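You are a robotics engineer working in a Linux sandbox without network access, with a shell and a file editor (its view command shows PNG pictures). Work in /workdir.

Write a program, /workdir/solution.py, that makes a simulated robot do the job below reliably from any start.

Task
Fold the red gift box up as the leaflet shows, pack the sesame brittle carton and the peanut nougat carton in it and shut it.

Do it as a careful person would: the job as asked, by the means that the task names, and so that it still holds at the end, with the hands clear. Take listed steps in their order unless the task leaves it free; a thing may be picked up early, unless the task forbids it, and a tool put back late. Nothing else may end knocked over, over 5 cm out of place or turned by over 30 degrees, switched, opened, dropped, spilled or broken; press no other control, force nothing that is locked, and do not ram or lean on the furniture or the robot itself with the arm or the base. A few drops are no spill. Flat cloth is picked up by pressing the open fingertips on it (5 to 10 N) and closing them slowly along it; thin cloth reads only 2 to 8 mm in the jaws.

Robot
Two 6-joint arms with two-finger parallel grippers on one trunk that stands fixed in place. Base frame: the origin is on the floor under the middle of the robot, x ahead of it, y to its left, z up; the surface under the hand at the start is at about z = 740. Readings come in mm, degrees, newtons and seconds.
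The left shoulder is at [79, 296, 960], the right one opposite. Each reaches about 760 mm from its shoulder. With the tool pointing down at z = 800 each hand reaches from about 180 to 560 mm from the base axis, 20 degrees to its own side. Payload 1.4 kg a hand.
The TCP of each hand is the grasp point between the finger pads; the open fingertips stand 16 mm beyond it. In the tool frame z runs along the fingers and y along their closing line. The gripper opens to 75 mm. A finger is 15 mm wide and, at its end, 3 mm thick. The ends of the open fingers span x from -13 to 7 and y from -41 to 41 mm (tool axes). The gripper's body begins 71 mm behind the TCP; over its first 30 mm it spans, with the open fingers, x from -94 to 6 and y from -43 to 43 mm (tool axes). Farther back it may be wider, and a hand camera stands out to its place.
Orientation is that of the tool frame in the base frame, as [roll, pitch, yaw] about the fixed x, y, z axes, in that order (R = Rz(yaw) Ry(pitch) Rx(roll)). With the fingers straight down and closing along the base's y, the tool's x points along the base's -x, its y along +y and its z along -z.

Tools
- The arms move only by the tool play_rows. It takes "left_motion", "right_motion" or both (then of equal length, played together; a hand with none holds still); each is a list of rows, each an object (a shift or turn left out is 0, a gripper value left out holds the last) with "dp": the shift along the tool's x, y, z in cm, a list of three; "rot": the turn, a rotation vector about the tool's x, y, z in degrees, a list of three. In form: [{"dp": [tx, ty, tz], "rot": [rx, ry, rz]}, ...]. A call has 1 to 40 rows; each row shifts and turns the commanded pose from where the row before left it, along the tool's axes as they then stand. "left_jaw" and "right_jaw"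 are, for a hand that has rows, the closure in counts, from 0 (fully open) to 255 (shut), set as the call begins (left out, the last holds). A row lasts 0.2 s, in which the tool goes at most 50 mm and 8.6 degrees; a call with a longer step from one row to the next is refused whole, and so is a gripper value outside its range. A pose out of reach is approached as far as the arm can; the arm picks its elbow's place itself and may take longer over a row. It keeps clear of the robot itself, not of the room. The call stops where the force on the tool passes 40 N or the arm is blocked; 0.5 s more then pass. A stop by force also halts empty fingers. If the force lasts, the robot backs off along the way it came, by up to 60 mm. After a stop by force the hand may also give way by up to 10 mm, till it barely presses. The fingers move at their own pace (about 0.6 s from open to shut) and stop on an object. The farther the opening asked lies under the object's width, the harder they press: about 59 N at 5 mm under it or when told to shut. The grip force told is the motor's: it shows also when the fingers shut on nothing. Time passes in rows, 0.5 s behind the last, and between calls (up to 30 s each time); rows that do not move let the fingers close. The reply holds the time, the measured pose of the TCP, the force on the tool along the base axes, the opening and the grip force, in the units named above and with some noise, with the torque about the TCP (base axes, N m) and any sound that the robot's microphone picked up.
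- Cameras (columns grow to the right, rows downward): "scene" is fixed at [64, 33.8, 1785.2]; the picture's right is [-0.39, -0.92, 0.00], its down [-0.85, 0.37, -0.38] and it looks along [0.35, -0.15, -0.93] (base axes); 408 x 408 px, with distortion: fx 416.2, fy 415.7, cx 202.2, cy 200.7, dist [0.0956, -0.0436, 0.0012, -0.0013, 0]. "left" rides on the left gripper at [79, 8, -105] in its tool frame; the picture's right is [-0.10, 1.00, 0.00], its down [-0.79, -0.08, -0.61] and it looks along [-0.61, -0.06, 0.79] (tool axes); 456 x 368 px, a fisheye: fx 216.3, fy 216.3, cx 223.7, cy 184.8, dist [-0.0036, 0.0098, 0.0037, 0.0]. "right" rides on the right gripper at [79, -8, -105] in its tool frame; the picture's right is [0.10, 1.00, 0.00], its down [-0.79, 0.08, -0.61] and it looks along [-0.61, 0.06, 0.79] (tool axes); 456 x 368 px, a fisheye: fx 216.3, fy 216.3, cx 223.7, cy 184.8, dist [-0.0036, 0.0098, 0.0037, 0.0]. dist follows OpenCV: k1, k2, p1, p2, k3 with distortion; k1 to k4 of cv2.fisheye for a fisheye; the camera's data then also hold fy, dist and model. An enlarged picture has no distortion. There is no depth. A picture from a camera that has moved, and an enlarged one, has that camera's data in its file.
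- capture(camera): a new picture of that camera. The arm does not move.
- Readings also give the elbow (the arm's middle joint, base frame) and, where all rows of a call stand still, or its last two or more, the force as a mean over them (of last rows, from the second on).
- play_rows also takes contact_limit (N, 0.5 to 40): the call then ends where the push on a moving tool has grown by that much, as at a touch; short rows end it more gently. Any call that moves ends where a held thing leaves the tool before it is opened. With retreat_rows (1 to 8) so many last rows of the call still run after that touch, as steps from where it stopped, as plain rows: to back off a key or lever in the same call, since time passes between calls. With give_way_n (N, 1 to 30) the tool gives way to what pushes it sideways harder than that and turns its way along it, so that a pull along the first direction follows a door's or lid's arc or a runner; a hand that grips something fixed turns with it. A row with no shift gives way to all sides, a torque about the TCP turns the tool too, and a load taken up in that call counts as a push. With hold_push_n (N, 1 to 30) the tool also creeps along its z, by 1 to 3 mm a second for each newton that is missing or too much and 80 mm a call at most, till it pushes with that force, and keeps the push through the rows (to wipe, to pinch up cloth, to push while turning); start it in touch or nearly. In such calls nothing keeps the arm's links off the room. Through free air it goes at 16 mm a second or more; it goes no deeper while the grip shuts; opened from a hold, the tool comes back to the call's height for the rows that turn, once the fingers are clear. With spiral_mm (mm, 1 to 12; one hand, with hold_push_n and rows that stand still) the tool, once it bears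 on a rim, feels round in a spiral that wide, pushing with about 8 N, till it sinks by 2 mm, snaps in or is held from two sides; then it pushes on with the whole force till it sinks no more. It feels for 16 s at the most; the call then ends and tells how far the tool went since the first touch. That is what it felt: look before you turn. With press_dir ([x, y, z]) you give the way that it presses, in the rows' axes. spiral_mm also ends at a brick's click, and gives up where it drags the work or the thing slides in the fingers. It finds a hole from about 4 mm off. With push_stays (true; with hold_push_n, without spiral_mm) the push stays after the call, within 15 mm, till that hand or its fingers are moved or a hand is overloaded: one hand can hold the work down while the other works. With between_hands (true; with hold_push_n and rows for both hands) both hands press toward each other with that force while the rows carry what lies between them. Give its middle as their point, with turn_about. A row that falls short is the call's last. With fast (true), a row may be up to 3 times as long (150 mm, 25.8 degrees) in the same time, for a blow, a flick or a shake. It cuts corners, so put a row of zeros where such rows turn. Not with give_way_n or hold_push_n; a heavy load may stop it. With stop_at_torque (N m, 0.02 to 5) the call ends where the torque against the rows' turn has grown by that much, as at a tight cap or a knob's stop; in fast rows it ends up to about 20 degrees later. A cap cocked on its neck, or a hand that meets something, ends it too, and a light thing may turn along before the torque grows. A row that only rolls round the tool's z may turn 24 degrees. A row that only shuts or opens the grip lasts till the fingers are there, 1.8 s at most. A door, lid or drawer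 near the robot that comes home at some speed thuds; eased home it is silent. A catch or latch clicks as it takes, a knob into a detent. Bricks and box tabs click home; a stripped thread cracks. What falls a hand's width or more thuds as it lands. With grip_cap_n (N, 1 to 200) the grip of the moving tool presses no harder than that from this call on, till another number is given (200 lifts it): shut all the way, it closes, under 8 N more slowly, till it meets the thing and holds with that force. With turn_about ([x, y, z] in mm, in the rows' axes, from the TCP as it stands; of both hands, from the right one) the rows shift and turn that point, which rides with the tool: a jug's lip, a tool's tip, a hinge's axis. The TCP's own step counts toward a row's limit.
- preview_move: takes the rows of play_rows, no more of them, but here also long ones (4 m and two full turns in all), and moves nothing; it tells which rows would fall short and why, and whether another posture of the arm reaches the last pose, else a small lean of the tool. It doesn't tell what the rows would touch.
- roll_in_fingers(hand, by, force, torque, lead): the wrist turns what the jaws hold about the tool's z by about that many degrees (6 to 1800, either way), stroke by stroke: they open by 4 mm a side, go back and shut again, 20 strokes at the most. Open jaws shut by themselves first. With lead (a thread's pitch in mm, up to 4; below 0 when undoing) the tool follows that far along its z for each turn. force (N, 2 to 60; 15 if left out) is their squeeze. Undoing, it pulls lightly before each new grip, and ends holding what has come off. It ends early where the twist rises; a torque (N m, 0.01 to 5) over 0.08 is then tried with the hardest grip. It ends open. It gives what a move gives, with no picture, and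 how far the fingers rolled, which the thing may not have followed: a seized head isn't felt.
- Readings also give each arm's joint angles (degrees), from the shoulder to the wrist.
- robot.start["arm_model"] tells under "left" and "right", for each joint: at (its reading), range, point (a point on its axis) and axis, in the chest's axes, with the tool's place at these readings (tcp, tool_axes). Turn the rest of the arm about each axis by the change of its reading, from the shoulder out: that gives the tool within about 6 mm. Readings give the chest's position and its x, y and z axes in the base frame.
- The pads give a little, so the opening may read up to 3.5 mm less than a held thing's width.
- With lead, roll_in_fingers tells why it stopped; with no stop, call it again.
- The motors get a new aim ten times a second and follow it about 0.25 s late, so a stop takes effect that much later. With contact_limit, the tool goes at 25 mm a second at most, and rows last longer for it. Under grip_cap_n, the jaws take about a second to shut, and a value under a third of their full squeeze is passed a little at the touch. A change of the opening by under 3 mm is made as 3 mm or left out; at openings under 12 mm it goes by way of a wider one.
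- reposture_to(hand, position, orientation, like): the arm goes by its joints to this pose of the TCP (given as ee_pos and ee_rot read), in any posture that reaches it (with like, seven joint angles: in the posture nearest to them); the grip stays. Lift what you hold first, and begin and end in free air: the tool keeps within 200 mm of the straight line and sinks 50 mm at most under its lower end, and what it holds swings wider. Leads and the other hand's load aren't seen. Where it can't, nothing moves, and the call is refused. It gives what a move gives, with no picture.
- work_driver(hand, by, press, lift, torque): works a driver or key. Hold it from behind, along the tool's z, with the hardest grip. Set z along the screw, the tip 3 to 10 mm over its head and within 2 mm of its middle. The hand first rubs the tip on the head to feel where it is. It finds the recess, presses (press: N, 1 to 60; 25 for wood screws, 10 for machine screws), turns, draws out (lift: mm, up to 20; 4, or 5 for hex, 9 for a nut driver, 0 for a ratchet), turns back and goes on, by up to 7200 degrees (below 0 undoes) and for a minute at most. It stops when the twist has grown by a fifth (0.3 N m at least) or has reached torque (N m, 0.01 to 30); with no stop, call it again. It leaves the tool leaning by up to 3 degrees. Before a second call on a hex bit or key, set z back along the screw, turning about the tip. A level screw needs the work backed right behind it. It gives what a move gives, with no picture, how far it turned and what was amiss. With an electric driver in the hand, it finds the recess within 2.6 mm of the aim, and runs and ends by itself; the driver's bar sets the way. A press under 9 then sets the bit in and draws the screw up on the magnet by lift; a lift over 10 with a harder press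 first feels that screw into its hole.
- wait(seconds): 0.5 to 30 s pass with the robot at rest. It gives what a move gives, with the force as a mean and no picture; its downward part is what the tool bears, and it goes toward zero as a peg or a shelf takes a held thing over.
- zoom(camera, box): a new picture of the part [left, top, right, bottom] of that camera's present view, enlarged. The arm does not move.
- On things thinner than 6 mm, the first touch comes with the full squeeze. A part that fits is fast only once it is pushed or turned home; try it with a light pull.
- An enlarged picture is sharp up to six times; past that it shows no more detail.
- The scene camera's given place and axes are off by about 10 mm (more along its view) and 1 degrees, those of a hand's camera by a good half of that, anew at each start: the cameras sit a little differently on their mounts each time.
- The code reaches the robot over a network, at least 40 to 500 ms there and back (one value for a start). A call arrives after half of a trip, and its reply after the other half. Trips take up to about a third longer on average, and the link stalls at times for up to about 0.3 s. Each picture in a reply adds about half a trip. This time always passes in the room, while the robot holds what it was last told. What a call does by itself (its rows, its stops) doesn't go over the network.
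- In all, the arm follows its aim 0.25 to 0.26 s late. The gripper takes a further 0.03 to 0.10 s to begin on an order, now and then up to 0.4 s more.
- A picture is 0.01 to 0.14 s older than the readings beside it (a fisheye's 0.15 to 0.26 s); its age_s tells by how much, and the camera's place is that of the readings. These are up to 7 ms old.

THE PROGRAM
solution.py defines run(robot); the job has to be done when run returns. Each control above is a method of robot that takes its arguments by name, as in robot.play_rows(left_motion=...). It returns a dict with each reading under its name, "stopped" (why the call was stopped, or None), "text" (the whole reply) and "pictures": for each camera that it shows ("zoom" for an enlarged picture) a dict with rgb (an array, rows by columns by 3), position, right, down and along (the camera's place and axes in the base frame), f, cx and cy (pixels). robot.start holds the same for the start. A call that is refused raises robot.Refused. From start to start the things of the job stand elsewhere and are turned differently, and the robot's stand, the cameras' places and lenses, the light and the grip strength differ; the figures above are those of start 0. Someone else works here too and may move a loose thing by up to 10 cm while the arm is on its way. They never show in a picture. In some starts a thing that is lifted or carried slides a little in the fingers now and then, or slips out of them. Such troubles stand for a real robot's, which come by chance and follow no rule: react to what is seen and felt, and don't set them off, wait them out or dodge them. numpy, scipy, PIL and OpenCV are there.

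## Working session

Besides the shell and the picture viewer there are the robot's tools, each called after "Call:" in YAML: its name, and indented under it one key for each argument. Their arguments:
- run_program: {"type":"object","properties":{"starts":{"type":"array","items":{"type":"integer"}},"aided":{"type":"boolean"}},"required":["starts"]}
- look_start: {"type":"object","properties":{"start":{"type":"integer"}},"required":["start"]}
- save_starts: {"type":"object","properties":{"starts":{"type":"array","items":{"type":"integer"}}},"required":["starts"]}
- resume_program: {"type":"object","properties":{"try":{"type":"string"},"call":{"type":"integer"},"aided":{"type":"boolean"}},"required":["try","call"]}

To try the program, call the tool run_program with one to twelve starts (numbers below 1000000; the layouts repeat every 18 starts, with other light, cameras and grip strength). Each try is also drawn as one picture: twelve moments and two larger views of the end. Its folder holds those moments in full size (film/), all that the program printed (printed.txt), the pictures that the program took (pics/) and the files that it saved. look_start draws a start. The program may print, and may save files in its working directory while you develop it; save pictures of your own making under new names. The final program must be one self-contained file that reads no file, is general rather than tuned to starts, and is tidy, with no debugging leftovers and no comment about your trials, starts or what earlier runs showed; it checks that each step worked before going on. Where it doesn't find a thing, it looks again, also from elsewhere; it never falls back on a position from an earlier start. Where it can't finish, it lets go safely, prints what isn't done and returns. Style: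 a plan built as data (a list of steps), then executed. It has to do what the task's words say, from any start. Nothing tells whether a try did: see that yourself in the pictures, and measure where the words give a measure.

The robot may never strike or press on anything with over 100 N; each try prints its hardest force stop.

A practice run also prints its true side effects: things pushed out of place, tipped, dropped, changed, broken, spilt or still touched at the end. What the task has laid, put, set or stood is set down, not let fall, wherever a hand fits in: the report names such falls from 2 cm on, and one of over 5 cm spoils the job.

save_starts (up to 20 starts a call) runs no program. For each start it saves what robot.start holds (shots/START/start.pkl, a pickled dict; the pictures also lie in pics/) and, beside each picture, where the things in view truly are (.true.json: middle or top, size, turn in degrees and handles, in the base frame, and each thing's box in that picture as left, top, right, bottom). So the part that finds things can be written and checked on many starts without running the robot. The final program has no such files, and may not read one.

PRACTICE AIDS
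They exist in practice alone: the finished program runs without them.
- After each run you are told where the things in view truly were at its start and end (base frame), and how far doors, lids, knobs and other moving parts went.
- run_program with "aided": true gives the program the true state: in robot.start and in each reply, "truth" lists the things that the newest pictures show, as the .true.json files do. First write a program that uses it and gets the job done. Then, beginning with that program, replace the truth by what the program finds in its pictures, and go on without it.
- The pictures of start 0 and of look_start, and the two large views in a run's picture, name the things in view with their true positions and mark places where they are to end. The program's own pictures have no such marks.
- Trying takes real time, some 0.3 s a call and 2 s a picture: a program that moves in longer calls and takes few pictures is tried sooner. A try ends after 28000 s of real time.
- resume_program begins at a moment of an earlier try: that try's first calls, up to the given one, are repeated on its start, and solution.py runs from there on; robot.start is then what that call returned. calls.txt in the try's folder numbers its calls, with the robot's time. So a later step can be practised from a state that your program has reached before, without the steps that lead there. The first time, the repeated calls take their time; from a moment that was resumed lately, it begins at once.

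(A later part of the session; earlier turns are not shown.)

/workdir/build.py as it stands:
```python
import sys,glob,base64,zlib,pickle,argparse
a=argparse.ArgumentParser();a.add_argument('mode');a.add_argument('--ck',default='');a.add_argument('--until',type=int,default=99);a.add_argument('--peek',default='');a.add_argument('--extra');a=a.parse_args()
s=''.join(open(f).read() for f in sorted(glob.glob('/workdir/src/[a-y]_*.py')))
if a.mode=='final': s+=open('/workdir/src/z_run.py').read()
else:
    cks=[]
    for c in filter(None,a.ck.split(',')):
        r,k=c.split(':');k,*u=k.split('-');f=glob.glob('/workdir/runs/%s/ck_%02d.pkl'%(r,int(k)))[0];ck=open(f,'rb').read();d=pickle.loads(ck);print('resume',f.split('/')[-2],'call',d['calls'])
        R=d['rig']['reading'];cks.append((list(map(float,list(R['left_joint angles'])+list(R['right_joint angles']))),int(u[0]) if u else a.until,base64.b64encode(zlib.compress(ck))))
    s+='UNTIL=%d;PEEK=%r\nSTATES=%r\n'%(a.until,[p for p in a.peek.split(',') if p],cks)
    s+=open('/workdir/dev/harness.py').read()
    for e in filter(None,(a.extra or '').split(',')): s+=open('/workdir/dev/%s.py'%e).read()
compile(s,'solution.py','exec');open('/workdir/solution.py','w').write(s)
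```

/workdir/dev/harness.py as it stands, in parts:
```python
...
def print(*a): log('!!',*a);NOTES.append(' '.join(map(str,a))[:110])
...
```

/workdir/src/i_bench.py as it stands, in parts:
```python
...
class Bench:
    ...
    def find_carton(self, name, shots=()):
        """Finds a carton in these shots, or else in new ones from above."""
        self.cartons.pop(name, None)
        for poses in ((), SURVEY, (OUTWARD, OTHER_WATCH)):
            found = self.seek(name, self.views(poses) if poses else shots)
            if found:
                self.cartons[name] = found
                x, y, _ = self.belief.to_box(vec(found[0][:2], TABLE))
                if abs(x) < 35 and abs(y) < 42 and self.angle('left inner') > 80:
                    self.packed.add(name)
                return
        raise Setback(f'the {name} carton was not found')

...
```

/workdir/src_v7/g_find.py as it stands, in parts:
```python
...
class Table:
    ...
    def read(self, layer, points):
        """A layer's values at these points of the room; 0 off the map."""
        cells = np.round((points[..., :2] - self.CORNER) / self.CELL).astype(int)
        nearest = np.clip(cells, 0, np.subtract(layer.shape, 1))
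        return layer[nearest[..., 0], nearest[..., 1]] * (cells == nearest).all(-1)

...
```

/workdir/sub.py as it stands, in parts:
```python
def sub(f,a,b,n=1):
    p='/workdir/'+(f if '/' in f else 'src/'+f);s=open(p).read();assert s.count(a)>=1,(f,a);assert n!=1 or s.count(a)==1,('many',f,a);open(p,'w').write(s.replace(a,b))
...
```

```bash
cd /workdir && python3 - <<'E'
from sub import *
sub('i_bench.py',"abs(x) < 35 and abs(y) < 42","abs(x) < 35 and abs(y) < 60")
E
python3 build.py final && wc -l solution.py && (python3 -m pyflakes solution.py 2>&1 | head); awk 'length>135' solution.py | wc -l; python3 - <<'E'
import ast,re,collections
s=open('/workdir/solution.py').read();t=ast.parse(s)
names=[n.name for n in ast.walk(t) if isinstance(n,(ast.FunctionDef,ast.ClassDef))]+[x.id for n in t.body if isinstance(n,ast.Assign) for tg in n.targets for x in ast.walk(tg) if isinstance(x,ast.Name)]
print([n for n in set(names) if len(re.findall(r'\b'+n+r'\b',s))<2])
print(re.findall(r'.*\b(?:open|truth|pickle|imwrite|start \d|trial run|debug|TODO)\(.*',s))
print([l.strip() for l in s.split('\n') if 'print(' in l])
E
cp solution.py final_v1.py
```

```text
2035 solution.py
python3.13: No module named pyflakes
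2
['run']
[]
["print(f'the {hand} hand was not set afresh ({refusal})')", "print('while letting go:', setback)", "print(f'{step.name}: {trouble!r}')", "print('Not done:', '; '.join(step.name for step in plan[number:]))", "print('The box is folded, packed and shut.')"]
```

Call:
run_program:
  starts: [5004,5005,5006,5007,5008,5009,5010,5011,5012,5013,5014,5015]

```text
start 5004: the program ran to its end; ended at 1028 s after 523 calls; force stops 0; side effects: none; picture: runs/089_start5004/film.png
truly, at the start (base frame, mm): red gift box middle [400.0, -45.0, 741.0], turned -127.0 degrees; sesame brittle carton middle [547.0, 163.0, 749.0], turned -32.0 degrees; red gift box inside top [404.0, -48.0, 742.0], turned -127.0 degrees; peanut nougat carton middle [327.0, 317.0, 749.0], turned -29.0 degrees; red gift box right front ear middle [276.0, -77.0, 741.0], turned to -0.0 degrees (shut 90.0, open 0.0); red gift box right outer wall middle [336.0, -132.0, 741.0], turned to -0.0 degrees (shut 90.0, open 0.0); red gift box right wall top middle [317.0, -157.0, 741.0], turned to 0.0 degrees (shut 90.0, open 0.0); red gift box right inner wall middle [299.0, -181.0, 741.0], turned to 0.0 degrees (shut 90.0, open 0.0); red gift box front wall middle [335.0, 4.0, 741.0], turned to 0.0 degrees (shut 90.0, open 0.0); red gift box right back ear middle [406.0, -173.0, 741.0], turned to 0.0 degrees (shut 90.0, open 0.0); red gift box back wall middle [467.0, -95.0, 741.0], turned to -0.0 degrees (shut 90.0, open 0.0); red gift box left front ear middle [395.0, 83.0, 741.0], turned to -0.0 degrees (shut 90.0, open 0.0); green lead middle [372.0, 440.0, 742.0]; red gift box right lid wing middle [478.0, -218.0, 741.0], turned to 0.0 degrees (shut 90.0, open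 0.0); red gift box left outer wall middle [465.0, 41.0, 741.0], turned to -0.0 degrees (shut 90.0, open 0.0); red gift box left inner wall middle [502.0, 90.0, 741.0], turned to 0.0 degrees (shut 90.0, open 0.0)
truly, at the end (base frame, mm): red gift box middle [335.0, -5.0, 741.0], turned -90.0 degrees; red gift box right wall top middle [335.0, -81.0, 799.0], turned to 87.6 degrees (shut 90.0, open 0.0); red gift box left wall top middle [335.0, 71.0, 799.0], turned to 88.3 degrees (shut 90.0, open 0.0); red gift box right lid wing middle [334.0, -76.0, 775.0], turned to 89.0 degrees (shut 90.0, open 0.0); red gift box right outer wall middle [335.0, -84.0, 770.0], turned to 89.5 degrees (shut 90.0, open 0.0); red gift box right inner wall middle [335.0, -79.0, 771.0], turned to 91.7 degrees (shut 90.0, open 0.0); red gift box left outer wall middle [335.0, 73.0, 770.0], turned to 89.5 degrees (shut 90.0, open 0.0); red gift box left inner wall middle [335.0, 68.0, 771.0], turned to 91.0 degrees (shut 90.0, open 0.0); red gift box right back ear middle [365.0, -81.0, 768.0], turned to 89.5 degrees (shut 90.0, open 0.0); red gift box lid middle [335.0, -5.0, 797.0], turned to 90.9 degrees (shut 90.0, open 0.0); red gift box front wall middle [281.0, -5.0, 770.0], turned to 89.1 degrees (shut 90.0, open 0.0); red gift box tuck flap middle [283.0, -5.0, 769.0], turned to 88.6 degrees (shut 90.0, open 0.0); red gift box back wall middle [388.0, -5.0, 770.0], turned to 91.3 degrees (shut 90.0, open 0.0); ticket rest middle [385.0, -440.0, 749.0], turned -90.0 degrees; green lead middle [372.0, 440.0, 742.0]; green round plug middle [492.0, 418.0, 746.0], turned -90.0 degrees
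truly, parts that move: red gift box right front ear turns from 90 (shut) to 0 (open) degrees: -0 at the start, -8.2 to 161.8 on the way, 89.5 at the end; red gift box right outer wall turns from 90 (shut) to 0 (open) degrees: -0 at the start, -2.5 to 90.5 on the way, 89.5 at the end; red gift box right wall top turns from 90 (shut) to 0 (open) degrees: 0 at the start, -0.3 to 103.1 on the way, 87.6 at the end; red gift box right inner wall turns from 90 (shut) to 0 (open) degrees: 0 at the start, 0 to 110.8 on the way, 91.7 at the end; red gift box front wall turns from 90 (shut) to 0 (open) degrees: 0 at the start, 0 to 145 on the way, 89.1 at the end; red gift box right back ear turns from 90 (shut) to 0 (open) degrees: 0 at the start, -49 to 164.8 on the way, 89.5 at the end; red gift box back wall turns from 90 (shut) to 0 (open) degrees: -0 at the start, -0.1 to 91.6 on the way, 91.3 at the end; red gift box left front ear turns from 90 (shut) to 0 (open) degrees: -0 at the start, -8.1 to 161.6 on the way, 89.5 at the end
The box is folded, packed and shut.

start 5005: the program ran to its end; ended at 1299 s after 660 calls; force stops 0; side effects: sesame brittle carton was let fall 5 cm into its place; picture: runs/089_start5005/film.png
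truly, at the start (base frame, mm): red gift box middle [292.0, -57.0, 741.0], turned -81.0 degrees; sesame brittle carton middle [280.0, 253.0, 749.0], turned -171.0 degrees; red gift box inside top [296.0, -56.0, 742.0], turned -81.0 degrees; peanut nougat carton middle [453.0, 182.0, 749.0], turned -118.0 degrees; red gift box left inner wall middle [265.0, 110.0, 741.0], turned to 0.0 degrees (shut 90.0, open 0.0); red gift box left wall top middle [270.0, 80.0, 741.0], turned to 0.0 degrees (shut 90.0, open 0.0); red gift box left back ear middle [356.0, 54.0, 741.0], turned to 0.0 degrees (shut 90.0, open 0.0); red gift box left lid wing middle [440.0, 60.0, 741.0], turned to 0.0 degrees (shut 90.0, open 0.0); green round plug middle [392.0, 368.0, 746.0], turned -90.0 degrees; red gift box left outer wall middle [275.0, 49.0, 741.0], turned to -0.0 degrees (shut 90.0, open 0.0); red gift box front wall middle [211.0, -70.0, 741.0], turned to 0.0 degrees (shut 90.0, open 0.0); red gift box right front ear middle [228.0, -168.0, 741.0], turned to -0.0 degrees (shut 90.0, open 0.0); red gift box right outer wall middle [309.0, -163.0, 741.0], turned to -0.0 degrees (shut 90.0, open 0.0); green lead middle [272.0, 390.0, 742.0]; red gift box right wall top middle [314.0, -194.0, 741.0], turned to 0.0 degrees (shut 90.0, open 0.0); green flat plug middle [391.0, 412.0, 745.0], turned -90.0 degrees
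truly, at the end (base frame, mm): red gift box middle [370.0, -13.0, 741.0], turned -86.0 degrees; red gift box right wall top middle [375.0, -89.0, 799.0], turned to 87.8 degrees (shut 90.0, open 0.0); red gift box left wall top middle [365.0, 63.0, 799.0], turned to 87.5 degrees (shut 90.0, open 0.0); red gift box right outer wall middle [375.0, -91.0, 770.0], turned to 89.5 degrees (shut 90.0, open 0.0); red gift box left outer wall middle [364.0, 65.0, 770.0], turned to 89.5 degrees (shut 90.0, open 0.0); red gift box right inner wall middle [375.0, -86.0, 771.0], turned to 91.5 degrees (shut 90.0, open 0.0); red gift box left inner wall middle [365.0, 60.0, 771.0], turned to 91.8 degrees (shut 90.0, open 0.0); red gift box left back ear middle [394.0, 65.0, 768.0], turned to 89.5 degrees (shut 90.0, open 0.0); red gift box lid middle [370.0, -13.0, 798.0], turned to 89.9 degrees (shut 90.0, open 0.0); red gift box front wall middle [316.0, -17.0, 770.0], turned to 89.1 degrees (shut 90.0, open 0.0); red gift box back wall middle [423.0, -9.0, 770.0], turned to 91.3 degrees (shut 90.0, open 0.0); green round plug middle [392.0, 368.0, 746.0], turned -90.0 degrees; green lead middle [272.0, 390.0, 742.0]; green flat plug middle [391.0, 412.0, 745.0], turned -90.0 degrees; gift box leaflet middle [692.0, -65.0, 873.0], turned -93.0 degrees; purple round plug middle [392.0, 478.0, 746.0], turned -90.0 degrees
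truly, parts that move: red gift box left inner wall turns from 90 (shut) to 0 (open) degrees: 0 at the start, -0.1 to 104.7 on the way, 91.8 at the end; red gift box left wall top turns from 90 (shut) to 0 (open) degrees: 0 at the start, -0.5 to 103.2 on the way, 87.5 at the end; red gift box left back ear turns from 90 (shut) to 0 (open) degrees: 0 at the start, -50.4 to 159.5 on the way, 89.5 at the end; red gift box left lid wing turns from 90 (shut) to 0 (open) degrees: 0 at the start, -1.1 to 105.3 on the way, 88.9 at the end; red gift box left outer wall turns from 90 (shut) to 0 (open) degrees: -0 at the start, -0.6 to 90.5 on the way, 89.5 at the end; red gift box front wall turns from 90 (shut) to 0 (open) degrees: 0 at the start, 0 to 146.7 on the way, 89.1 at the end; red gift box right front ear turns from 90 (shut) to 0 (open) degrees: -0 at the start, -11.6 to 161 on the way, 89.5 at the end; red gift box right outer wall turns from 90 (shut) to 0 (open) degrees: -0 at the start, -0.6 to 90.5 on the way, 89.5 at the end
pack the peanut nougat carton: Setback('a move fell short (stopped in row 2 (left hand): the arm was blocked; the commanded pose is now the measured one)')
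fold the wings: Setback('the right fingers missed the card')
The box is folded, packed and shut.

start 5006: the program ran to its end; ended at 1117 s after 568 calls; force stops 0; side effects: none; picture: runs/089_start5006/film.png
truly, at the start (base frame, mm): red gift box middle [433.0, -195.0, 741.0], turned -114.0 degrees; sesame brittle carton middle [371.0, 37.0, 749.0], turned -6.0 degrees; red gift box inside top [436.0, -197.0, 742.0], turned -114.0 degrees; peanut nougat carton middle [554.0, 164.0, 749.0], turned 149.0 degrees; red gift box right front ear middle [319.0, -253.0, 741.0], turned to -0.0 degrees (shut 90.0, open 0.0); red gift box front wall middle [358.0, -162.0, 741.0], turned to 0.0 degrees (shut 90.0, open 0.0); red gift box right outer wall middle [389.0, -294.0, 741.0], turned to -0.0 degrees (shut 90.0, open 0.0); red gift box right wall top middle [376.0, -322.0, 741.0], turned to 0.0 degrees (shut 90.0, open 0.0); purple lead middle [422.0, 400.0, 742.0]; red gift box right inner wall middle [364.0, -351.0, 741.0], turned to 0.0 degrees (shut 90.0, open 0.0); red gift box right back ear middle [466.0, -319.0, 741.0], turned to 0.0 degrees (shut 90.0, open 0.0); green lead middle [422.0, 290.0, 742.0]; red gift box left front ear middle [399.0, -72.0, 741.0], turned to -0.0 degrees (shut 90.0, open 0.0); red gift box back wall middle [508.0, -229.0, 741.0], turned to -0.0 degrees (shut 90.0, open 0.0); red gift box left outer wall middle [476.0, -97.0, 741.0], turned to -0.0 degrees (shut 90.0, open 0.0); red gift box left wall top middle [489.0, -69.0, 741.0], turned to 0.0 degrees (shut 90.0, open 0.0)
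truly, at the end (base frame, mm): sesame brittle carton middle [375.0, -5.0, 751.0], turned 92.0 degrees; red gift box right wall top middle [346.0, -80.0, 799.0], turned to 88.1 degrees (shut 90.0, open 0.0); red gift box left wall top middle [341.0, 72.0, 799.0], turned to 89.1 degrees (shut 90.0, open 0.0); red gift box left front ear middle [310.0, 71.0, 769.0], turned to 89.5 degrees (shut 90.0, open 0.0); red gift box right outer wall middle [346.0, -83.0, 770.0], turned to 89.5 degrees (shut 90.0, open 0.0); red gift box right inner wall middle [346.0, -78.0, 771.0], turned to 91.2 degrees (shut 90.0, open 0.0); red gift box left outer wall middle [341.0, 74.0, 770.0], turned to 89.5 degrees (shut 90.0, open 0.0); red gift box left inner wall middle [341.0, 69.0, 771.0], turned to 90.2 degrees (shut 90.0, open 0.0); red gift box lid middle [343.0, -4.0, 797.0], turned to 91.0 degrees (shut 90.0, open 0.0); red gift box front wall middle [290.0, -6.0, 770.0], turned to 89.2 degrees (shut 90.0, open 0.0); green lead middle [422.0, 290.0, 742.0]; green round plug middle [542.0, 268.0, 746.0], turned -90.0 degrees; purple lead middle [422.0, 400.0, 742.0]; green flat plug middle [541.0, 312.0, 745.0], turned -90.0 degrees; purple round plug middle [542.0, 378.0, 746.0], turned -90.0 degrees; purple flat plug middle [541.0, 422.0, 745.0], turned -90.0 degrees
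truly, parts that move: red gift box right front ear turns from 90 (shut) to 0 (open) degrees: -0 at the start, -8.4 to 160.5 on the way, 89.5 at the end; red gift box front wall turns from 90 (shut) to 0 (open) degrees: 0 at the start, 0 to 145.2 on the way, 89.2 at the end; red gift box right outer wall turns from 90 (shut) to 0 (open) degrees: -0 at the start, -2.4 to 90.5 on the way, 89.5 at the end; red gift box right wall top turns from 90 (shut) to 0 (open) degrees: 0 at the start, -0.3 to 103.3 on the way, 88.1 at the end; red gift box right inner wall turns from 90 (shut) to 0 (open) degrees: 0 at the start, 0 to 105.6 on the way, 91.2 at the end; red gift box right back ear turns from 90 (shut) to 0 (open) degrees: 0 at the start, -62 to 166.6 on the way, 89.5 at the end; red gift box left front ear turns from 90 (shut) to 0 (open) degrees: -0 at the start, -8.4 to 160.6 on the way, 89.5 at the end; red gift box back wall turns from 90 (shut) to 0 (open) degrees: -0 at the start, -0.4 to 94.3 on the way, 91.2 at the end
The box is folded, packed and shut.

start 5007: the program ran to its end; ended at 1101 s after 586 calls; force stops 0; side effects: none; picture: runs/089_start5007/film.png
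truly, at the start (base frame, mm): red gift box middle [336.0, -95.0, 741.0], turned -116.0 degrees; sesame brittle carton middle [476.0, 72.0, 750.0], turned -6.0 degrees; red gift box inside top [339.0, -97.0, 742.0], turned -116.0 degrees; peanut nougat carton middle [455.0, 179.0, 749.0], turned 102.0 degrees; red gift box front wall middle [262.0, -59.0, 741.0], turned to -0.0 degrees (shut 90.0, open 0.0); red gift box right outer wall middle [289.0, -192.0, 741.0], turned to -0.0 degrees (shut 90.0, open 0.0); red gift box back wall middle [410.0, -132.0, 741.0], turned to 0.0 degrees (shut 90.0, open 0.0); red gift box right front ear middle [219.0, -149.0, 741.0], turned to -0.0 degrees (shut 90.0, open 0.0); red gift box right wall top middle [275.0, -220.0, 741.0], turned to -0.0 degrees (shut 90.0, open 0.0); red gift box right back ear middle [365.0, -220.0, 741.0], turned to 0.0 degrees (shut 90.0, open 0.0); red gift box left front ear middle [306.0, 29.0, 741.0], turned to -0.0 degrees (shut 90.0, open 0.0); red gift box left outer wall middle [383.0, 1.0, 741.0], turned to 0.0 degrees (shut 90.0, open 0.0); red gift box right inner wall middle [261.0, -248.0, 741.0], turned to -0.0 degrees (shut 90.0, open 0.0); red gift box left inner wall middle [410.0, 57.0, 741.0], turned to -0.0 degrees (shut 90.0, open 0.0); red gift box left back ear middle [452.0, -41.0, 741.0], turned to 0.0 degrees (shut 90.0, open 0.0); red gift box left wall top middle [396.0, 29.0, 741.0], turned to -0.0 degrees (shut 90.0, open 0.0)
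truly, at the end (base frame, mm): red gift box middle [350.0, 4.0, 741.0], turned -92.0 degrees; red gift box inside top [354.0, 4.0, 742.0], turned -92.0 degrees; red gift box right wall top middle [347.0, -72.0, 799.0], turned to 88.2 degrees (shut 90.0, open 0.0); red gift box left wall top middle [353.0, 80.0, 799.0], turned to 87.5 degrees (shut 90.0, open 0.0); red gift box right outer wall middle [347.0, -74.0, 770.0], turned to 89.5 degrees (shut 90.0, open 0.0); red gift box left front ear middle [322.0, 81.0, 769.0], turned to 89.5 degrees (shut 90.0, open 0.0); red gift box right inner wall middle [347.0, -69.0, 771.0], turned to 91.1 degrees (shut 90.0, open 0.0); red gift box left outer wall middle [353.0, 83.0, 770.0], turned to 89.5 degrees (shut 90.0, open 0.0); red gift box left inner wall middle [353.0, 77.0, 771.0], turned to 91.8 degrees (shut 90.0, open 0.0); red gift box left back ear middle [382.0, 79.0, 768.0], turned to 89.5 degrees (shut 90.0, open 0.0); red gift box lid middle [349.0, 4.0, 798.0], turned to 89.9 degrees (shut 90.0, open 0.0); red gift box front wall middle [296.0, 6.0, 770.0], turned to 89.1 degrees (shut 90.0, open 0.0); green round plug middle [392.0, 368.0, 746.0], turned -90.0 degrees; green lead middle [272.0, 390.0, 742.0]; green flat plug middle [391.0, 412.0, 745.0], turned -90.0 degrees; price ticket middle [286.0, -490.0, 768.0], turned -90.0 degrees
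truly, parts that move: red gift box front wall turns from 90 (shut) to 0 (open) degrees: -0 at the start, -0 to 145.7 on the way, 89.1 at the end; red gift box right outer wall turns from 90 (shut) to 0 (open) degrees: -0 at the start, -2.7 to 90.5 on the way, 89.5 at the end; red gift box back wall turns from 90 (shut) to 0 (open) degrees: 0 at the start, -0.3 to 102.4 on the way, 91.3 at the end; red gift box right front ear turns from 90 (shut) to 0 (open) degrees: -0 at the start, -9.5 to 160.7 on the way, 89.5 at the end; red gift box right wall top turns from 90 (shut) to 0 (open) degrees: -0 at the start, -0.3 to 103.5 on the way, 88.2 at the end; red gift box right back ear turns from 90 (shut) to 0 (open) degrees: 0 at the start, -27.6 to 161.2 on the way, 89.5 at the end; red gift box left front ear turns from 90 (shut) to 0 (open) degrees: -0 at the start, -9.5 to 160.7 on the way, 89.5 at the end; red gift box left outer wall turns from 90 (shut) to 0 (open) degrees: 0 at the start, -0.2 to 90.5 on the way, 89.5 at the end
The box is folded, packed and shut.

start 5008: the program ran to its end; ended at 1106 s after 568 calls; force stops 0; side effects: none; picture: runs/089_start5008/film.png
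truly, at the start (base frame, mm): red gift box middle [332.0, -115.0, 741.0], turned -51.0 degrees; sesame brittle carton middle [278.0, 189.0, 749.0], turned 70.0 degrees; red gift box inside top [335.0, -113.0, 742.0], turned -51.0 degrees; peanut nougat carton middle [383.0, 208.0, 749.0], turned 114.0 degrees; red gift box front wall middle [269.0, -167.0, 741.0], turned to 0.0 degrees (shut 90.0, open 0.0); red gift box left outer wall middle [265.0, -32.0, 741.0], turned to -0.0 degrees (shut 90.0, open 0.0); red gift box back wall middle [396.0, -63.0, 741.0], turned to -0.0 degrees (shut 90.0, open 0.0); purple flat plug middle [391.0, 472.0, 745.0], turned -90.0 degrees; purple lead middle [272.0, 450.0, 742.0]; red gift box left front ear middle [207.0, -89.0, 741.0], turned to -0.0 degrees (shut 90.0, open 0.0); red gift box left back ear middle [333.0, 13.0, 741.0], turned to 0.0 degrees (shut 90.0, open 0.0); red gift box left wall top middle [245.0, -7.0, 741.0], turned to 0.0 degrees (shut 90.0, open 0.0); purple round plug middle [392.0, 428.0, 746.0], turned -90.0 degrees; red gift box right outer wall middle [400.0, -199.0, 741.0], turned to -0.0 degrees (shut 90.0, open 0.0); red gift box right front ear middle [332.0, -243.0, 741.0], turned to -0.0 degrees (shut 90.0, open 0.0); red gift box right back ear middle [458.0, -142.0, 741.0], turned to 0.0 degrees (shut 90.0, open 0.0)
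truly, at the end (base frame, mm): red gift box middle [344.0, -16.0, 741.0], turned -92.0 degrees; red gift box right wall top middle [342.0, -92.0, 799.0], turned to 87.7 degrees (shut 90.0, open 0.0); red gift box left wall top middle [346.0, 60.0, 799.0], turned to 88.9 degrees (shut 90.0, open 0.0); red gift box right outer wall middle [341.0, -94.0, 770.0], turned to 89.5 degrees (shut 90.0, open 0.0); red gift box right inner wall middle [342.0, -89.0, 771.0], turned to 91.6 degrees (shut 90.0, open 0.0); red gift box left outer wall middle [346.0, 63.0, 770.0], turned to 89.5 degrees (shut 90.0, open 0.0); red gift box left lid wing middle [345.0, 55.0, 775.0], turned to 89.0 degrees (shut 90.0, open 0.0); red gift box left inner wall middle [345.0, 58.0, 771.0], turned to 90.4 degrees (shut 90.0, open 0.0); red gift box left back ear middle [375.0, 60.0, 768.0], turned to 89.5 degrees (shut 90.0, open 0.0); red gift box lid middle [343.0, -16.0, 797.0], turned to 90.9 degrees (shut 90.0, open 0.0); red gift box front wall middle [290.0, -14.0, 770.0], turned to 89.1 degrees (shut 90.0, open 0.0); red gift box back wall middle [396.0, -17.0, 770.0], turned to 91.3 degrees (shut 90.0, open 0.0); green round plug middle [392.0, 318.0, 746.0], turned -90.0 degrees; green lead middle [272.0, 340.0, 742.0]; green flat plug middle [391.0, 362.0, 745.0], turned -90.0 degrees; purple round plug middle [392.0, 428.0, 746.0], turned -90.0 degrees
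truly, parts that move: red gift box front wall turns from 90 (shut) to 0 (open) degrees: 0 at the start, 0 to 146.1 on the way, 89.1 at the end; red gift box left outer wall turns from 90 (shut) to 0 (open) degrees: -0 at the start, -0.4 to 90.5 on the way, 89.5 at the end; red gift box back wall turns from 90 (shut) to 0 (open) degrees: -0 at the start, -0.4 to 91.9 on the way, 91.3 at the end; red gift box left front ear turns from 90 (shut) to 0 (open) degrees: -0 at the start, -10.2 to 162.3 on the way, 89.5 at the end; red gift box left back ear turns from 90 (shut) to 0 (open) degrees: 0 at the start, -31.2 to 160.3 on the way, 89.5 at the end; red gift box left wall top turns from 90 (shut) to 0 (open) degrees: 0 at the start, -0.6 to 103.6 on the way, 88.9 at the end; red gift box right outer wall turns from 90 (shut) to 0 (open) degrees: -0 at the start, -1.8 to 90.5 on the way, 89.5 at the end; red gift box right front ear turns from 90 (shut) to 0 (open) degrees: -0 at the start, -10.3 to 159.2 on the way, 89.5 at the end
The box is folded, packed and shut.

start 5009: the program ran to its end; ended at 1110 s after 590 calls; force stops 1, the hardest at 40 N; side effects: none; picture: runs/089_start5009/film.png
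truly, at the start (base frame, mm): red gift box middle [349.0, -106.0, 741.0], turned -79.0 degrees; sesame brittle carton middle [383.0, 131.0, 750.0], turned -133.0 degrees; red gift box inside top [353.0, -106.0, 742.0], turned -79.0 degrees; peanut nougat carton middle [559.0, 124.0, 749.0], turned 86.0 degrees; purple lead middle [372.0, 450.0, 742.0]; purple flat plug middle [491.0, 472.0, 745.0], turned -90.0 degrees; red gift box front wall middle [269.0, -123.0, 741.0], turned to -0.0 degrees (shut 90.0, open 0.0); purple round plug middle [492.0, 428.0, 746.0], turned -90.0 degrees; green lead middle [372.0, 340.0, 742.0]; red gift box right front ear middle [290.0, -220.0, 741.0], turned to -0.0 degrees (shut 90.0, open 0.0); red gift box right outer wall middle [371.0, -212.0, 741.0], turned to -0.0 degrees (shut 90.0, open 0.0); red gift box left front ear middle [250.0, -25.0, 741.0], turned to -0.0 degrees (shut 90.0, open 0.0); red gift box right wall top middle [377.0, -243.0, 741.0], turned to -0.0 degrees (shut 90.0, open 0.0); red gift box back wall middle [430.0, -90.0, 741.0], turned to 0.0 degrees (shut 90.0, open 0.0); green flat plug middle [491.0, 362.0, 745.0], turned -90.0 degrees; red gift box left outer wall middle [328.0, -1.0, 741.0], turned to -0.0 degrees (shut 90.0, open 0.0)
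truly, at the end (base frame, mm): red gift box middle [351.0, -2.0, 741.0], turned -92.0 degrees; sesame brittle carton middle [382.0, -5.0, 751.0], turned 88.0 degrees; red gift box inside top [355.0, -3.0, 742.0], turned -92.0 degrees; red gift box right wall top middle [348.0, -79.0, 799.0], turned to 88.0 degrees (shut 90.0, open 0.0); red gift box left wall top middle [353.0, 74.0, 799.0], turned to 88.8 degrees (shut 90.0, open 0.0); red gift box right outer wall middle [348.0, -81.0, 770.0], turned to 89.5 degrees (shut 90.0, open 0.0); red gift box left lid wing middle [352.0, 68.0, 776.0], turned to 88.9 degrees (shut 90.0, open 0.0); red gift box right inner wall middle [348.0, -76.0, 771.0], turned to 91.3 degrees (shut 90.0, open 0.0); red gift box left outer wall middle [354.0, 76.0, 770.0], turned to 89.5 degrees (shut 90.0, open 0.0); red gift box left inner wall middle [353.0, 71.0, 771.0], turned to 90.5 degrees (shut 90.0, open 0.0); red gift box left back ear middle [383.0, 73.0, 768.0], turned to 89.5 degrees (shut 90.0, open 0.0); red gift box lid middle [351.0, -2.0, 798.0], turned to 89.9 degrees (shut 90.0, open 0.0); red gift box front wall middle [297.0, -1.0, 770.0], turned to 89.1 degrees (shut 90.0, open 0.0); red gift box back wall middle [404.0, -4.0, 770.0], turned to 91.3 degrees (shut 90.0, open 0.0); green lead middle [372.0, 340.0, 742.0]; green round plug middle [492.0, 318.0, 746.0], turned -90.0 degrees
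truly, parts that move: red gift box front wall turns from 90 (shut) to 0 (open) degrees: -0 at the start, -0 to 146.4 on the way, 89.1 at the end; red gift box right front ear turns from 90 (shut) to 0 (open) degrees: -0 at the start, -10.9 to 159.7 on the way, 89.5 at the end; red gift box right outer wall turns from 90 (shut) to 0 (open) degrees: -0 at the start, -2.6 to 90.5 on the way, 89.5 at the end; red gift box left front ear turns from 90 (shut) to 0 (open) degrees: -0 at the start, -10.9 to 161.1 on the way, 89.5 at the end; red gift box right wall top turns from 90 (shut) to 0 (open) degrees: -0 at the start, -0.4 to 103.6 on the way, 88 at the end; red gift box back wall turns from 90 (shut) to 0 (open) degrees: 0 at the start, -0.3 to 91.3 on the way, 91.3 at the end; red gift box left outer wall turns from 90 (shut) to 0 (open) degrees: -0 at the start, -0.1 to 90.5 on the way, 89.5 at the end; red gift box right inner wall turns from 90 (shut) to 0 (open) degrees: -0 at the start, -0 to 110.3 on the way, 91.3 at the end
lift the back wall: Setback('the right fingers missed the card')
The box is folded, packed and shut.

start 5010: the program ran to its end; ended at 1029 s after 546 calls; force stops 0; side effects: none; picture: runs/089_start5010/film.png
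truly, at the start (base frame, mm): red gift box middle [289.0, -189.0, 741.0], turned -97.0 degrees; sesame brittle carton middle [291.0, 102.0, 749.0], turned 45.0 degrees; red gift box inside top [293.0, -190.0, 742.0], turned -97.0 degrees; peanut nougat carton middle [467.0, 106.0, 749.0], turned 11.0 degrees; purple lead middle [322.0, 400.0, 742.0]; green lead middle [322.0, 290.0, 742.0]; purple flat plug middle [441.0, 422.0, 745.0], turned -90.0 degrees; purple round plug middle [442.0, 378.0, 746.0], turned -90.0 degrees; green flat plug middle [441.0, 312.0, 745.0], turned -90.0 degrees; red gift box front wall middle [208.0, -179.0, 741.0], turned to 0.0 degrees (shut 90.0, open 0.0); red gift box back wall middle [371.0, -199.0, 741.0], turned to -0.0 degrees (shut 90.0, open 0.0); green round plug middle [442.0, 268.0, 746.0], turned -90.0 degrees; red gift box right outer wall middle [276.0, -296.0, 741.0], turned to -0.0 degrees (shut 90.0, open 0.0); red gift box left outer wall middle [303.0, -82.0, 741.0], turned to -0.0 degrees (shut 90.0, open 0.0); red gift box right front ear middle [196.0, -277.0, 741.0], turned to -0.0 degrees (shut 90.0, open 0.0); red gift box left front ear middle [221.0, -80.0, 741.0], turned to -0.0 degrees (shut 90.0, open 0.0)
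truly, at the end (base frame, mm): sesame brittle carton middle [382.0, -6.0, 751.0], turned 87.0 degrees; red gift box inside top [353.0, -6.0, 742.0], turned -93.0 degrees; red gift box right wall top middle [346.0, -82.0, 799.0], turned to 88.2 degrees (shut 90.0, open 0.0); red gift box left wall top middle [353.0, 71.0, 799.0], turned to 88.1 degrees (shut 90.0, open 0.0); red gift box right outer wall middle [346.0, -84.0, 770.0], turned to 89.5 degrees (shut 90.0, open 0.0); red gift box right inner wall middle [346.0, -79.0, 771.0], turned to 91.0 degrees (shut 90.0, open 0.0); red gift box left outer wall middle [353.0, 73.0, 770.0], turned to 89.5 degrees (shut 90.0, open 0.0); red gift box left inner wall middle [353.0, 68.0, 771.0], turned to 91.2 degrees (shut 90.0, open 0.0); red gift box lid middle [349.0, -6.0, 797.0], turned to 90.9 degrees (shut 90.0, open 0.0); red gift box front wall middle [296.0, -3.0, 770.0], turned to 89.1 degrees (shut 90.0, open 0.0); green lead middle [322.0, 290.0, 742.0]; green round plug middle [442.0, 268.0, 746.0], turned -90.0 degrees; green flat plug middle [441.0, 312.0, 745.0], turned -90.0 degrees; purple lead middle [322.0, 400.0, 742.0]; purple round plug middle [442.0, 378.0, 746.0], turned -90.0 degrees; purple flat plug middle [441.0, 422.0, 745.0], turned -90.0 degrees
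truly, parts that move: red gift box front wall turns from 90 (shut) to 0 (open) degrees: 0 at the start, 0 to 145.2 on the way, 89.1 at the end; red gift box back wall turns from 90 (shut) to 0 (open) degrees: -0 at the start, -0.2 to 92.1 on the way, 91.3 at the end; red gift box right outer wall turns from 90 (shut) to 0 (open) degrees: -0 at the start, -2.7 to 90.5 on the way, 89.5 at the end; red gift box left outer wall turns from 90 (shut) to 0 (open) degrees: -0 at the start, -3.8 to 90.5 on the way, 89.5 at the end; red gift box right front ear turns from 90 (shut) to 0 (open) degrees: -0 at the start, -8.6 to 159.8 on the way, 89.5 at the end; red gift box left front ear turns from 90 (shut) to 0 (open) degrees: -0 at the start, -8.6 to 160.7 on the way, 89.5 at the end; red gift box right back ear turns from 90 (shut) to 0 (open) degrees: 0 at the start, -51.7 to 168 on the way, 89.5 at the end; red gift box left back ear turns from 90 (shut) to 0 (open) degrees: 0 at the start, -51.7 to 159.4 on the way, 89.5 at the end
The box is folded, packed and shut.

start 5011: the program ran to its end; ended at 1210 s after 578 calls; force stops 0; side effects: none; picture: runs/089_start5011/film.png
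truly, at the start (base frame, mm): red gift box middle [437.0, -29.0, 741.0], turned 131.0 degrees; sesame brittle carton middle [384.0, 239.0, 749.0], turned -18.0 degrees; red gift box inside top [434.0, -32.0, 742.0], turned 131.0 degrees; peanut nougat carton middle [538.0, 170.0, 749.0], turned 22.0 degrees; red gift box back wall middle [374.0, -83.0, 741.0], turned to -0.0 degrees (shut 90.0, open 0.0); red gift box lid middle [312.0, -136.0, 741.0], turned to -0.0 degrees (shut 90.0, open 0.0); red gift box right back ear middle [311.0, -6.0, 741.0], turned to 0.0 degrees (shut 90.0, open 0.0); red gift box right lid wing middle [252.0, -67.0, 741.0], turned to 0.0 degrees (shut 90.0, open 0.0); purple lead middle [372.0, 550.0, 742.0]; red gift box tuck flap middle [253.0, -186.0, 741.0], turned to -0.0 degrees (shut 90.0, open 0.0); red gift box left lid wing middle [371.0, -206.0, 741.0], turned to 0.0 degrees (shut 90.0, open 0.0); red gift box left back ear middle [440.0, -157.0, 741.0], turned to 0.0 degrees (shut 90.0, open 0.0); red gift box right outer wall middle [367.0, 53.0, 741.0], turned to -0.0 degrees (shut 90.0, open 0.0); green lead middle [372.0, 440.0, 742.0]; red gift box right wall top middle [346.0, 76.0, 741.0], turned to 0.0 degrees (shut 90.0, open 0.0); red gift box left outer wall middle [507.0, -111.0, 741.0], turned to -0.0 degrees (shut 90.0, open 0.0)
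truly, at the end (base frame, mm): red gift box middle [350.0, -7.0, 741.0], turned -90.0 degrees; peanut nougat carton middle [326.0, -8.0, 751.0], turned -91.0 degrees; red gift box right wall top middle [350.0, -83.0, 799.0], turned to 88.2 degrees (shut 90.0, open 0.0); red gift box left wall top middle [350.0, 69.0, 799.0], turned to 87.9 degrees (shut 90.0, open 0.0); red gift box right front ear middle [319.0, -83.0, 769.0], turned to 89.5 degrees (shut 90.0, open 0.0); red gift box right outer wall middle [350.0, -85.0, 770.0], turned to 89.5 degrees (shut 90.0, open 0.0); red gift box left outer wall middle [350.0, 72.0, 770.0], turned to 89.5 degrees (shut 90.0, open 0.0); red gift box right inner wall middle [350.0, -80.0, 771.0], turned to 91.1 degrees (shut 90.0, open 0.0); red gift box left inner wall middle [350.0, 67.0, 771.0], turned to 91.4 degrees (shut 90.0, open 0.0); red gift box lid middle [350.0, -7.0, 797.0], turned to 90.9 degrees (shut 90.0, open 0.0); red gift box front wall middle [296.0, -7.0, 770.0], turned to 89.1 degrees (shut 90.0, open 0.0); ticket rest middle [385.0, -440.0, 749.0], turned -90.0 degrees; green lead middle [372.0, 440.0, 742.0]; green round plug middle [492.0, 418.0, 746.0], turned -90.0 degrees; green flat plug middle [491.0, 462.0, 745.0], turned -90.0 degrees; catch cup middle [335.0, -548.0, 757.0], turned -82.0 degrees
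truly, parts that move: red gift box back wall turns from 90 (shut) to 0 (open) degrees: -0 at the start, -0.2 to 91.7 on the way, 91.3 at the end; red gift box lid turns from 90 (shut) to 0 (open) degrees: -0 at the start, -59.2 to 90.9 on the way, 90.9 at the end; red gift box right back ear turns from 90 (shut) to 0 (open) degrees: 0 at the start, -57.4 to 167.1 on the way, 89.5 at the end; red gift box right lid wing turns from 90 (shut) to 0 (open) degrees: 0 at the start, 0 to 109.3 on the way, 89 at the end; red gift box tuck flap turns from 90 (shut) to 0 (open) degrees: -0 at the start, -0 to 137.9 on the way, 88.6 at the end; red gift box left lid wing turns from 90 (shut) to 0 (open) degrees: 0 at the start, -0.6 to 106.8 on the way, 89 at the end; red gift box left back ear turns from 90 (shut) to 0 (open) degrees: 0 at the start, -57.4 to 161.9 on the way, 89.5 at the end; red gift box right outer wall turns from 90 (shut) to 0 (open) degrees: -0 at the start, -2.7 to 90.5 on the way, 89.5 at the end
The box is folded, packed and shut.

start 5012: the program ran to its end; ended at 1101 s after 584 calls; force stops 0; side effects: none; picture: runs/089_start5012/film.png
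truly, at the start (base frame, mm): red gift box middle [258.0, -35.0, 741.0], turned -94.0 degrees; sesame brittle carton middle [262.0, 158.0, 751.0], turned -119.0 degrees; red gift box inside top [262.0, -35.0, 742.0], turned -94.0 degrees; peanut nougat carton middle [420.0, 107.0, 749.0], turned -178.0 degrees; red gift box back wall middle [340.0, -41.0, 741.0], turned to -0.0 degrees (shut 90.0, open 0.0); red gift box right back ear middle [331.0, -140.0, 741.0], turned to 0.0 degrees (shut 90.0, open 0.0); red gift box lid middle [421.0, -47.0, 741.0], turned to -0.0 degrees (shut 90.0, open 0.0); red gift box left inner wall middle [270.0, 134.0, 741.0], turned to -0.0 degrees (shut 90.0, open 0.0); red gift box right outer wall middle [250.0, -142.0, 741.0], turned to -0.0 degrees (shut 90.0, open 0.0); red gift box right lid wing middle [416.0, -138.0, 741.0], turned to 0.0 degrees (shut 90.0, open 0.0); red gift box left wall top middle [268.0, 104.0, 741.0], turned to -0.0 degrees (shut 90.0, open 0.0); green round plug middle [392.0, 318.0, 746.0], turned -90.0 degrees; red gift box left back ear middle [346.0, 58.0, 741.0], turned to 0.0 degrees (shut 90.0, open 0.0); red gift box right wall top middle [248.0, -173.0, 741.0], turned to -0.0 degrees (shut 90.0, open 0.0); red gift box left outer wall middle [266.0, 72.0, 741.0], turned to -0.0 degrees (shut 90.0, open 0.0); red gift box left lid wing middle [429.0, 44.0, 741.0], turned to 0.0 degrees (shut 90.0, open 0.0)
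truly, at the end (base frame, mm): red gift box middle [355.0, -3.0, 741.0], turned -92.0 degrees; red gift box right wall top middle [352.0, -79.0, 799.0], turned to 88.0 degrees (shut 90.0, open 0.0); red gift box left wall top middle [358.0, 73.0, 799.0], turned to 87.7 degrees (shut 90.0, open 0.0); red gift box right lid wing middle [352.0, -74.0, 775.0], turned to 89.0 degrees (shut 90.0, open 0.0); red gift box right outer wall middle [352.0, -82.0, 770.0], turned to 89.5 degrees (shut 90.0, open 0.0); red gift box left outer wall middle [359.0, 75.0, 770.0], turned to 89.5 degrees (shut 90.0, open 0.0); red gift box right inner wall middle [353.0, -77.0, 771.0], turned to 91.3 degrees (shut 90.0, open 0.0); red gift box left inner wall middle [358.0, 70.0, 771.0], turned to 91.6 degrees (shut 90.0, open 0.0); red gift box right back ear middle [382.0, -80.0, 768.0], turned to 89.5 degrees (shut 90.0, open 0.0); red gift box lid middle [355.0, -3.0, 797.0], turned to 90.9 degrees (shut 90.0, open 0.0); red gift box front wall middle [302.0, -1.0, 770.0], turned to 89.1 degrees (shut 90.0, open 0.0); red gift box tuck flap middle [304.0, -1.0, 769.0], turned to 88.6 degrees (shut 90.0, open 0.0); red gift box back wall middle [408.0, -5.0, 770.0], turned to 91.3 degrees (shut 90.0, open 0.0); green round plug middle [392.0, 318.0, 746.0], turned -90.0 degrees; green lead middle [272.0, 340.0, 742.0]; green flat plug middle [391.0, 362.0, 745.0], turned -90.0 degrees
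truly, parts that move: red gift box back wall turns from 90 (shut) to 0 (open) degrees: -0 at the start, -0.5 to 91.6 on the way, 91.3 at the end; red gift box right back ear turns from 90 (shut) to 0 (open) degrees: 0 at the start, -48.9 to 165.3 on the way, 89.5 at the end; red gift box lid turns from 90 (shut) to 0 (open) degrees: -0 at the start, -58 to 90.9 on the way, 90.9 at the end; red gift box left inner wall turns from 90 (shut) to 0 (open) degrees: -0 at the start, -0.4 to 105.6 on the way, 91.6 at the end; red gift box right outer wall turns from 90 (shut) to 0 (open) degrees: -0 at the start, -3 to 90.5 on the way, 89.5 at the end; red gift box right lid wing turns from 90 (shut) to 0 (open) degrees: 0 at the start, 0 to 107.9 on the way, 89 at the end; red gift box left wall top turns from 90 (shut) to 0 (open) degrees: -0 at the start, -0.6 to 103.8 on the way, 87.7 at the end; red gift box left back ear turns from 90 (shut) to 0 (open) degrees: 0 at the start, -48.9 to 161.2 on the way, 89.5 at the end
The box is folded, packed and shut.

start 5013: the program ran to its end; ended at 1159 s after 555 calls; force stops 0; side effects: none; picture: runs/089_start5013/film.png
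truly, at the start (base frame, mm): red gift box middle [355.0, -129.0, 741.0], turned -98.0 degrees; sesame brittle carton middle [377.0, 206.0, 749.0], turned 6.0 degrees; red gift box inside top [359.0, -130.0, 742.0], turned -98.0 degrees; peanut nougat carton middle [438.0, 36.0, 751.0], turned 150.0 degrees; red gift box back wall middle [437.0, -141.0, 741.0], turned to 0.0 degrees (shut 90.0, open 0.0); red gift box right outer wall middle [340.0, -235.0, 741.0], turned to -0.0 degrees (shut 90.0, open 0.0); red gift box front wall middle [274.0, -117.0, 741.0], turned to -0.0 degrees (shut 90.0, open 0.0); red gift box right back ear middle [421.0, -239.0, 741.0], turned to 0.0 degrees (shut 90.0, open 0.0); red gift box right wall top middle [336.0, -266.0, 741.0], turned to -0.0 degrees (shut 90.0, open 0.0); red gift box right front ear middle [261.0, -216.0, 741.0], turned to -0.0 degrees (shut 90.0, open 0.0); red gift box left outer wall middle [371.0, -23.0, 741.0], turned to -0.0 degrees (shut 90.0, open 0.0); red gift box right inner wall middle [331.0, -297.0, 741.0], turned to -0.0 degrees (shut 90.0, open 0.0); red gift box left back ear middle [450.0, -42.0, 741.0], turned to 0.0 degrees (shut 90.0, open 0.0); purple lead middle [372.0, 400.0, 742.0]; red gift box lid middle [518.0, -152.0, 741.0], turned to -0.0 degrees (shut 90.0, open 0.0); red gift box left front ear middle [289.0, -19.0, 741.0], turned to -0.0 degrees (shut 90.0, open 0.0)
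truly, at the end (base frame, mm): red gift box middle [356.0, -10.0, 741.0], turned -92.0 degrees; peanut nougat carton middle [334.0, -6.0, 751.0], turned -92.0 degrees; red gift box right wall top middle [352.0, -86.0, 799.0], turned to 87.7 degrees (shut 90.0, open 0.0); red gift box left wall top middle [359.0, 66.0, 799.0], turned to 87.6 degrees (shut 90.0, open 0.0); red gift box right lid wing middle [352.0, -80.0, 775.0], turned to 89.0 degrees (shut 90.0, open 0.0); red gift box right outer wall middle [352.0, -88.0, 770.0], turned to 89.5 degrees (shut 90.0, open 0.0); red gift box left outer wall middle [359.0, 69.0, 770.0], turned to 89.5 degrees (shut 90.0, open 0.0); red gift box right inner wall middle [352.0, -83.0, 771.0], turned to 91.6 degrees (shut 90.0, open 0.0); red gift box left inner wall middle [359.0, 63.0, 771.0], turned to 91.6 degrees (shut 90.0, open 0.0); red gift box right back ear middle [382.0, -87.0, 768.0], turned to 89.5 degrees (shut 90.0, open 0.0); red gift box lid middle [355.0, -10.0, 797.0], turned to 90.9 degrees (shut 90.0, open 0.0); red gift box front wall middle [302.0, -8.0, 770.0], turned to 89.1 degrees (shut 90.0, open 0.0); green lead middle [372.0, 290.0, 742.0]; red gift box back wall middle [408.0, -12.0, 770.0], turned to 91.3 degrees (shut 90.0, open 0.0); green round plug middle [492.0, 268.0, 746.0], turned -90.0 degrees; purple lead middle [372.0, 400.0, 742.0]
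truly, parts that move: red gift box back wall turns from 90 (shut) to 0 (open) degrees: 0 at the start, -0.4 to 91.7 on the way, 91.3 at the end; red gift box right outer wall turns from 90 (shut) to 0 (open) degrees: -0 at the start, -2.9 to 90.5 on the way, 89.5 at the end; red gift box front wall turns from 90 (shut) to 0 (open) degrees: -0 at the start, -0 to 144.8 on the way, 89.1 at the end; red gift box right back ear turns from 90 (shut) to 0 (open) degrees: 0 at the start, -45.1 to 166.2 on the way, 89.5 at the end; red gift box right wall top turns from 90 (shut) to 0 (open) degrees: -0 at the start, -0.3 to 103.5 on the way, 87.7 at the end; red gift box right front ear turns from 90 (shut) to 0 (open) degrees: -0 at the start, -7.7 to 160.2 on the way, 89.5 at the end; red gift box left outer wall turns from 90 (shut) to 0 (open) degrees: -0 at the start, -1.9 to 90.5 on the way, 89.5 at the end; red gift box right inner wall turns from 90 (shut) to 0 (open) degrees: -0 at the start, -0 to 106.2 on the way, 91.6 at the end
The box is folded, packed and shut.

start 5014: the program ran to its end; ended at 1094 s after 601 calls; force stops 0; side effects: none; picture: runs/089_start5014/film.png
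truly, at the start (base frame, mm): red gift box middle [435.0, -26.0, 741.0], turned 158.0 degrees; sesame brittle carton middle [254.0, 164.0, 749.0], turned -81.0 degrees; red gift box inside top [433.0, -30.0, 742.0], turned 158.0 degrees; peanut nougat carton middle [499.0, 225.0, 749.0], turned 158.0 degrees; price ticket middle [336.0, -490.0, 768.0], turned -90.0 degrees; ticket rest middle [335.0, -490.0, 749.0], turned -90.0 degrees; wheel housing middle [415.0, -590.0, 783.0], turned -96.0 degrees; catch cup middle [285.0, -599.0, 757.0], turned -82.0 degrees; green lead middle [322.0, 390.0, 742.0]; red gift box right front ear middle [374.0, 87.0, 741.0], turned to -0.0 degrees (shut 90.0, open 0.0); green round plug middle [442.0, 368.0, 746.0], turned -90.0 degrees; dispenser stand middle [383.0, -730.0, 790.0], turned -90.0 degrees; red gift box right inner wall middle [278.0, 39.0, 741.0], turned to 0.0 degrees (shut 90.0, open 0.0); red gift box tuck flap middle [343.0, -250.0, 741.0], turned to -0.0 degrees (shut 90.0, open 0.0); green flat plug middle [441.0, 412.0, 745.0], turned -90.0 degrees; red gift box right wall top middle [307.0, 27.0, 741.0], turned to 0.0 degrees (shut 90.0, open 0.0)
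truly, at the end (base frame, mm): red gift box middle [351.0, -3.0, 741.0], turned -89.0 degrees; red gift box left wall top middle [349.0, 74.0, 799.0], turned to 87.6 degrees (shut 90.0, open 0.0); red gift box right wall top middle [353.0, -79.0, 799.0], turned to 88.1 degrees (shut 90.0, open 0.0); red gift box left outer wall middle [349.0, 76.0, 770.0], turned to 89.5 degrees (shut 90.0, open 0.0); red gift box left lid wing middle [348.0, 68.0, 775.0], turned to 89.0 degrees (shut 90.0, open 0.0); red gift box right lid wing middle [352.0, -73.0, 775.0], turned to 89.0 degrees (shut 90.0, open 0.0); red gift box right outer wall middle [353.0, -81.0, 770.0], turned to 89.5 degrees (shut 90.0, open 0.0); red gift box left inner wall middle [349.0, 71.0, 771.0], turned to 91.7 degrees (shut 90.0, open 0.0); red gift box right inner wall middle [353.0, -76.0, 771.0], turned to 91.2 degrees (shut 90.0, open 0.0); red gift box left back ear middle [378.0, 74.0, 768.0], turned to 89.5 degrees (shut 90.0, open 0.0); red gift box lid middle [350.0, -3.0, 797.0], turned to 90.9 degrees (shut 90.0, open 0.0); red gift box front wall middle [297.0, -4.0, 770.0], turned to 89.1 degrees (shut 90.0, open 0.0); red gift box back wall middle [403.0, -1.0, 770.0], turned to 91.3 degrees (shut 90.0, open 0.0); green lead middle [322.0, 390.0, 742.0]; ticket rest middle [335.0, -490.0, 749.0], turned -90.0 degrees; purple round plug middle [442.0, 478.0, 746.0], turned -90.0 degrees
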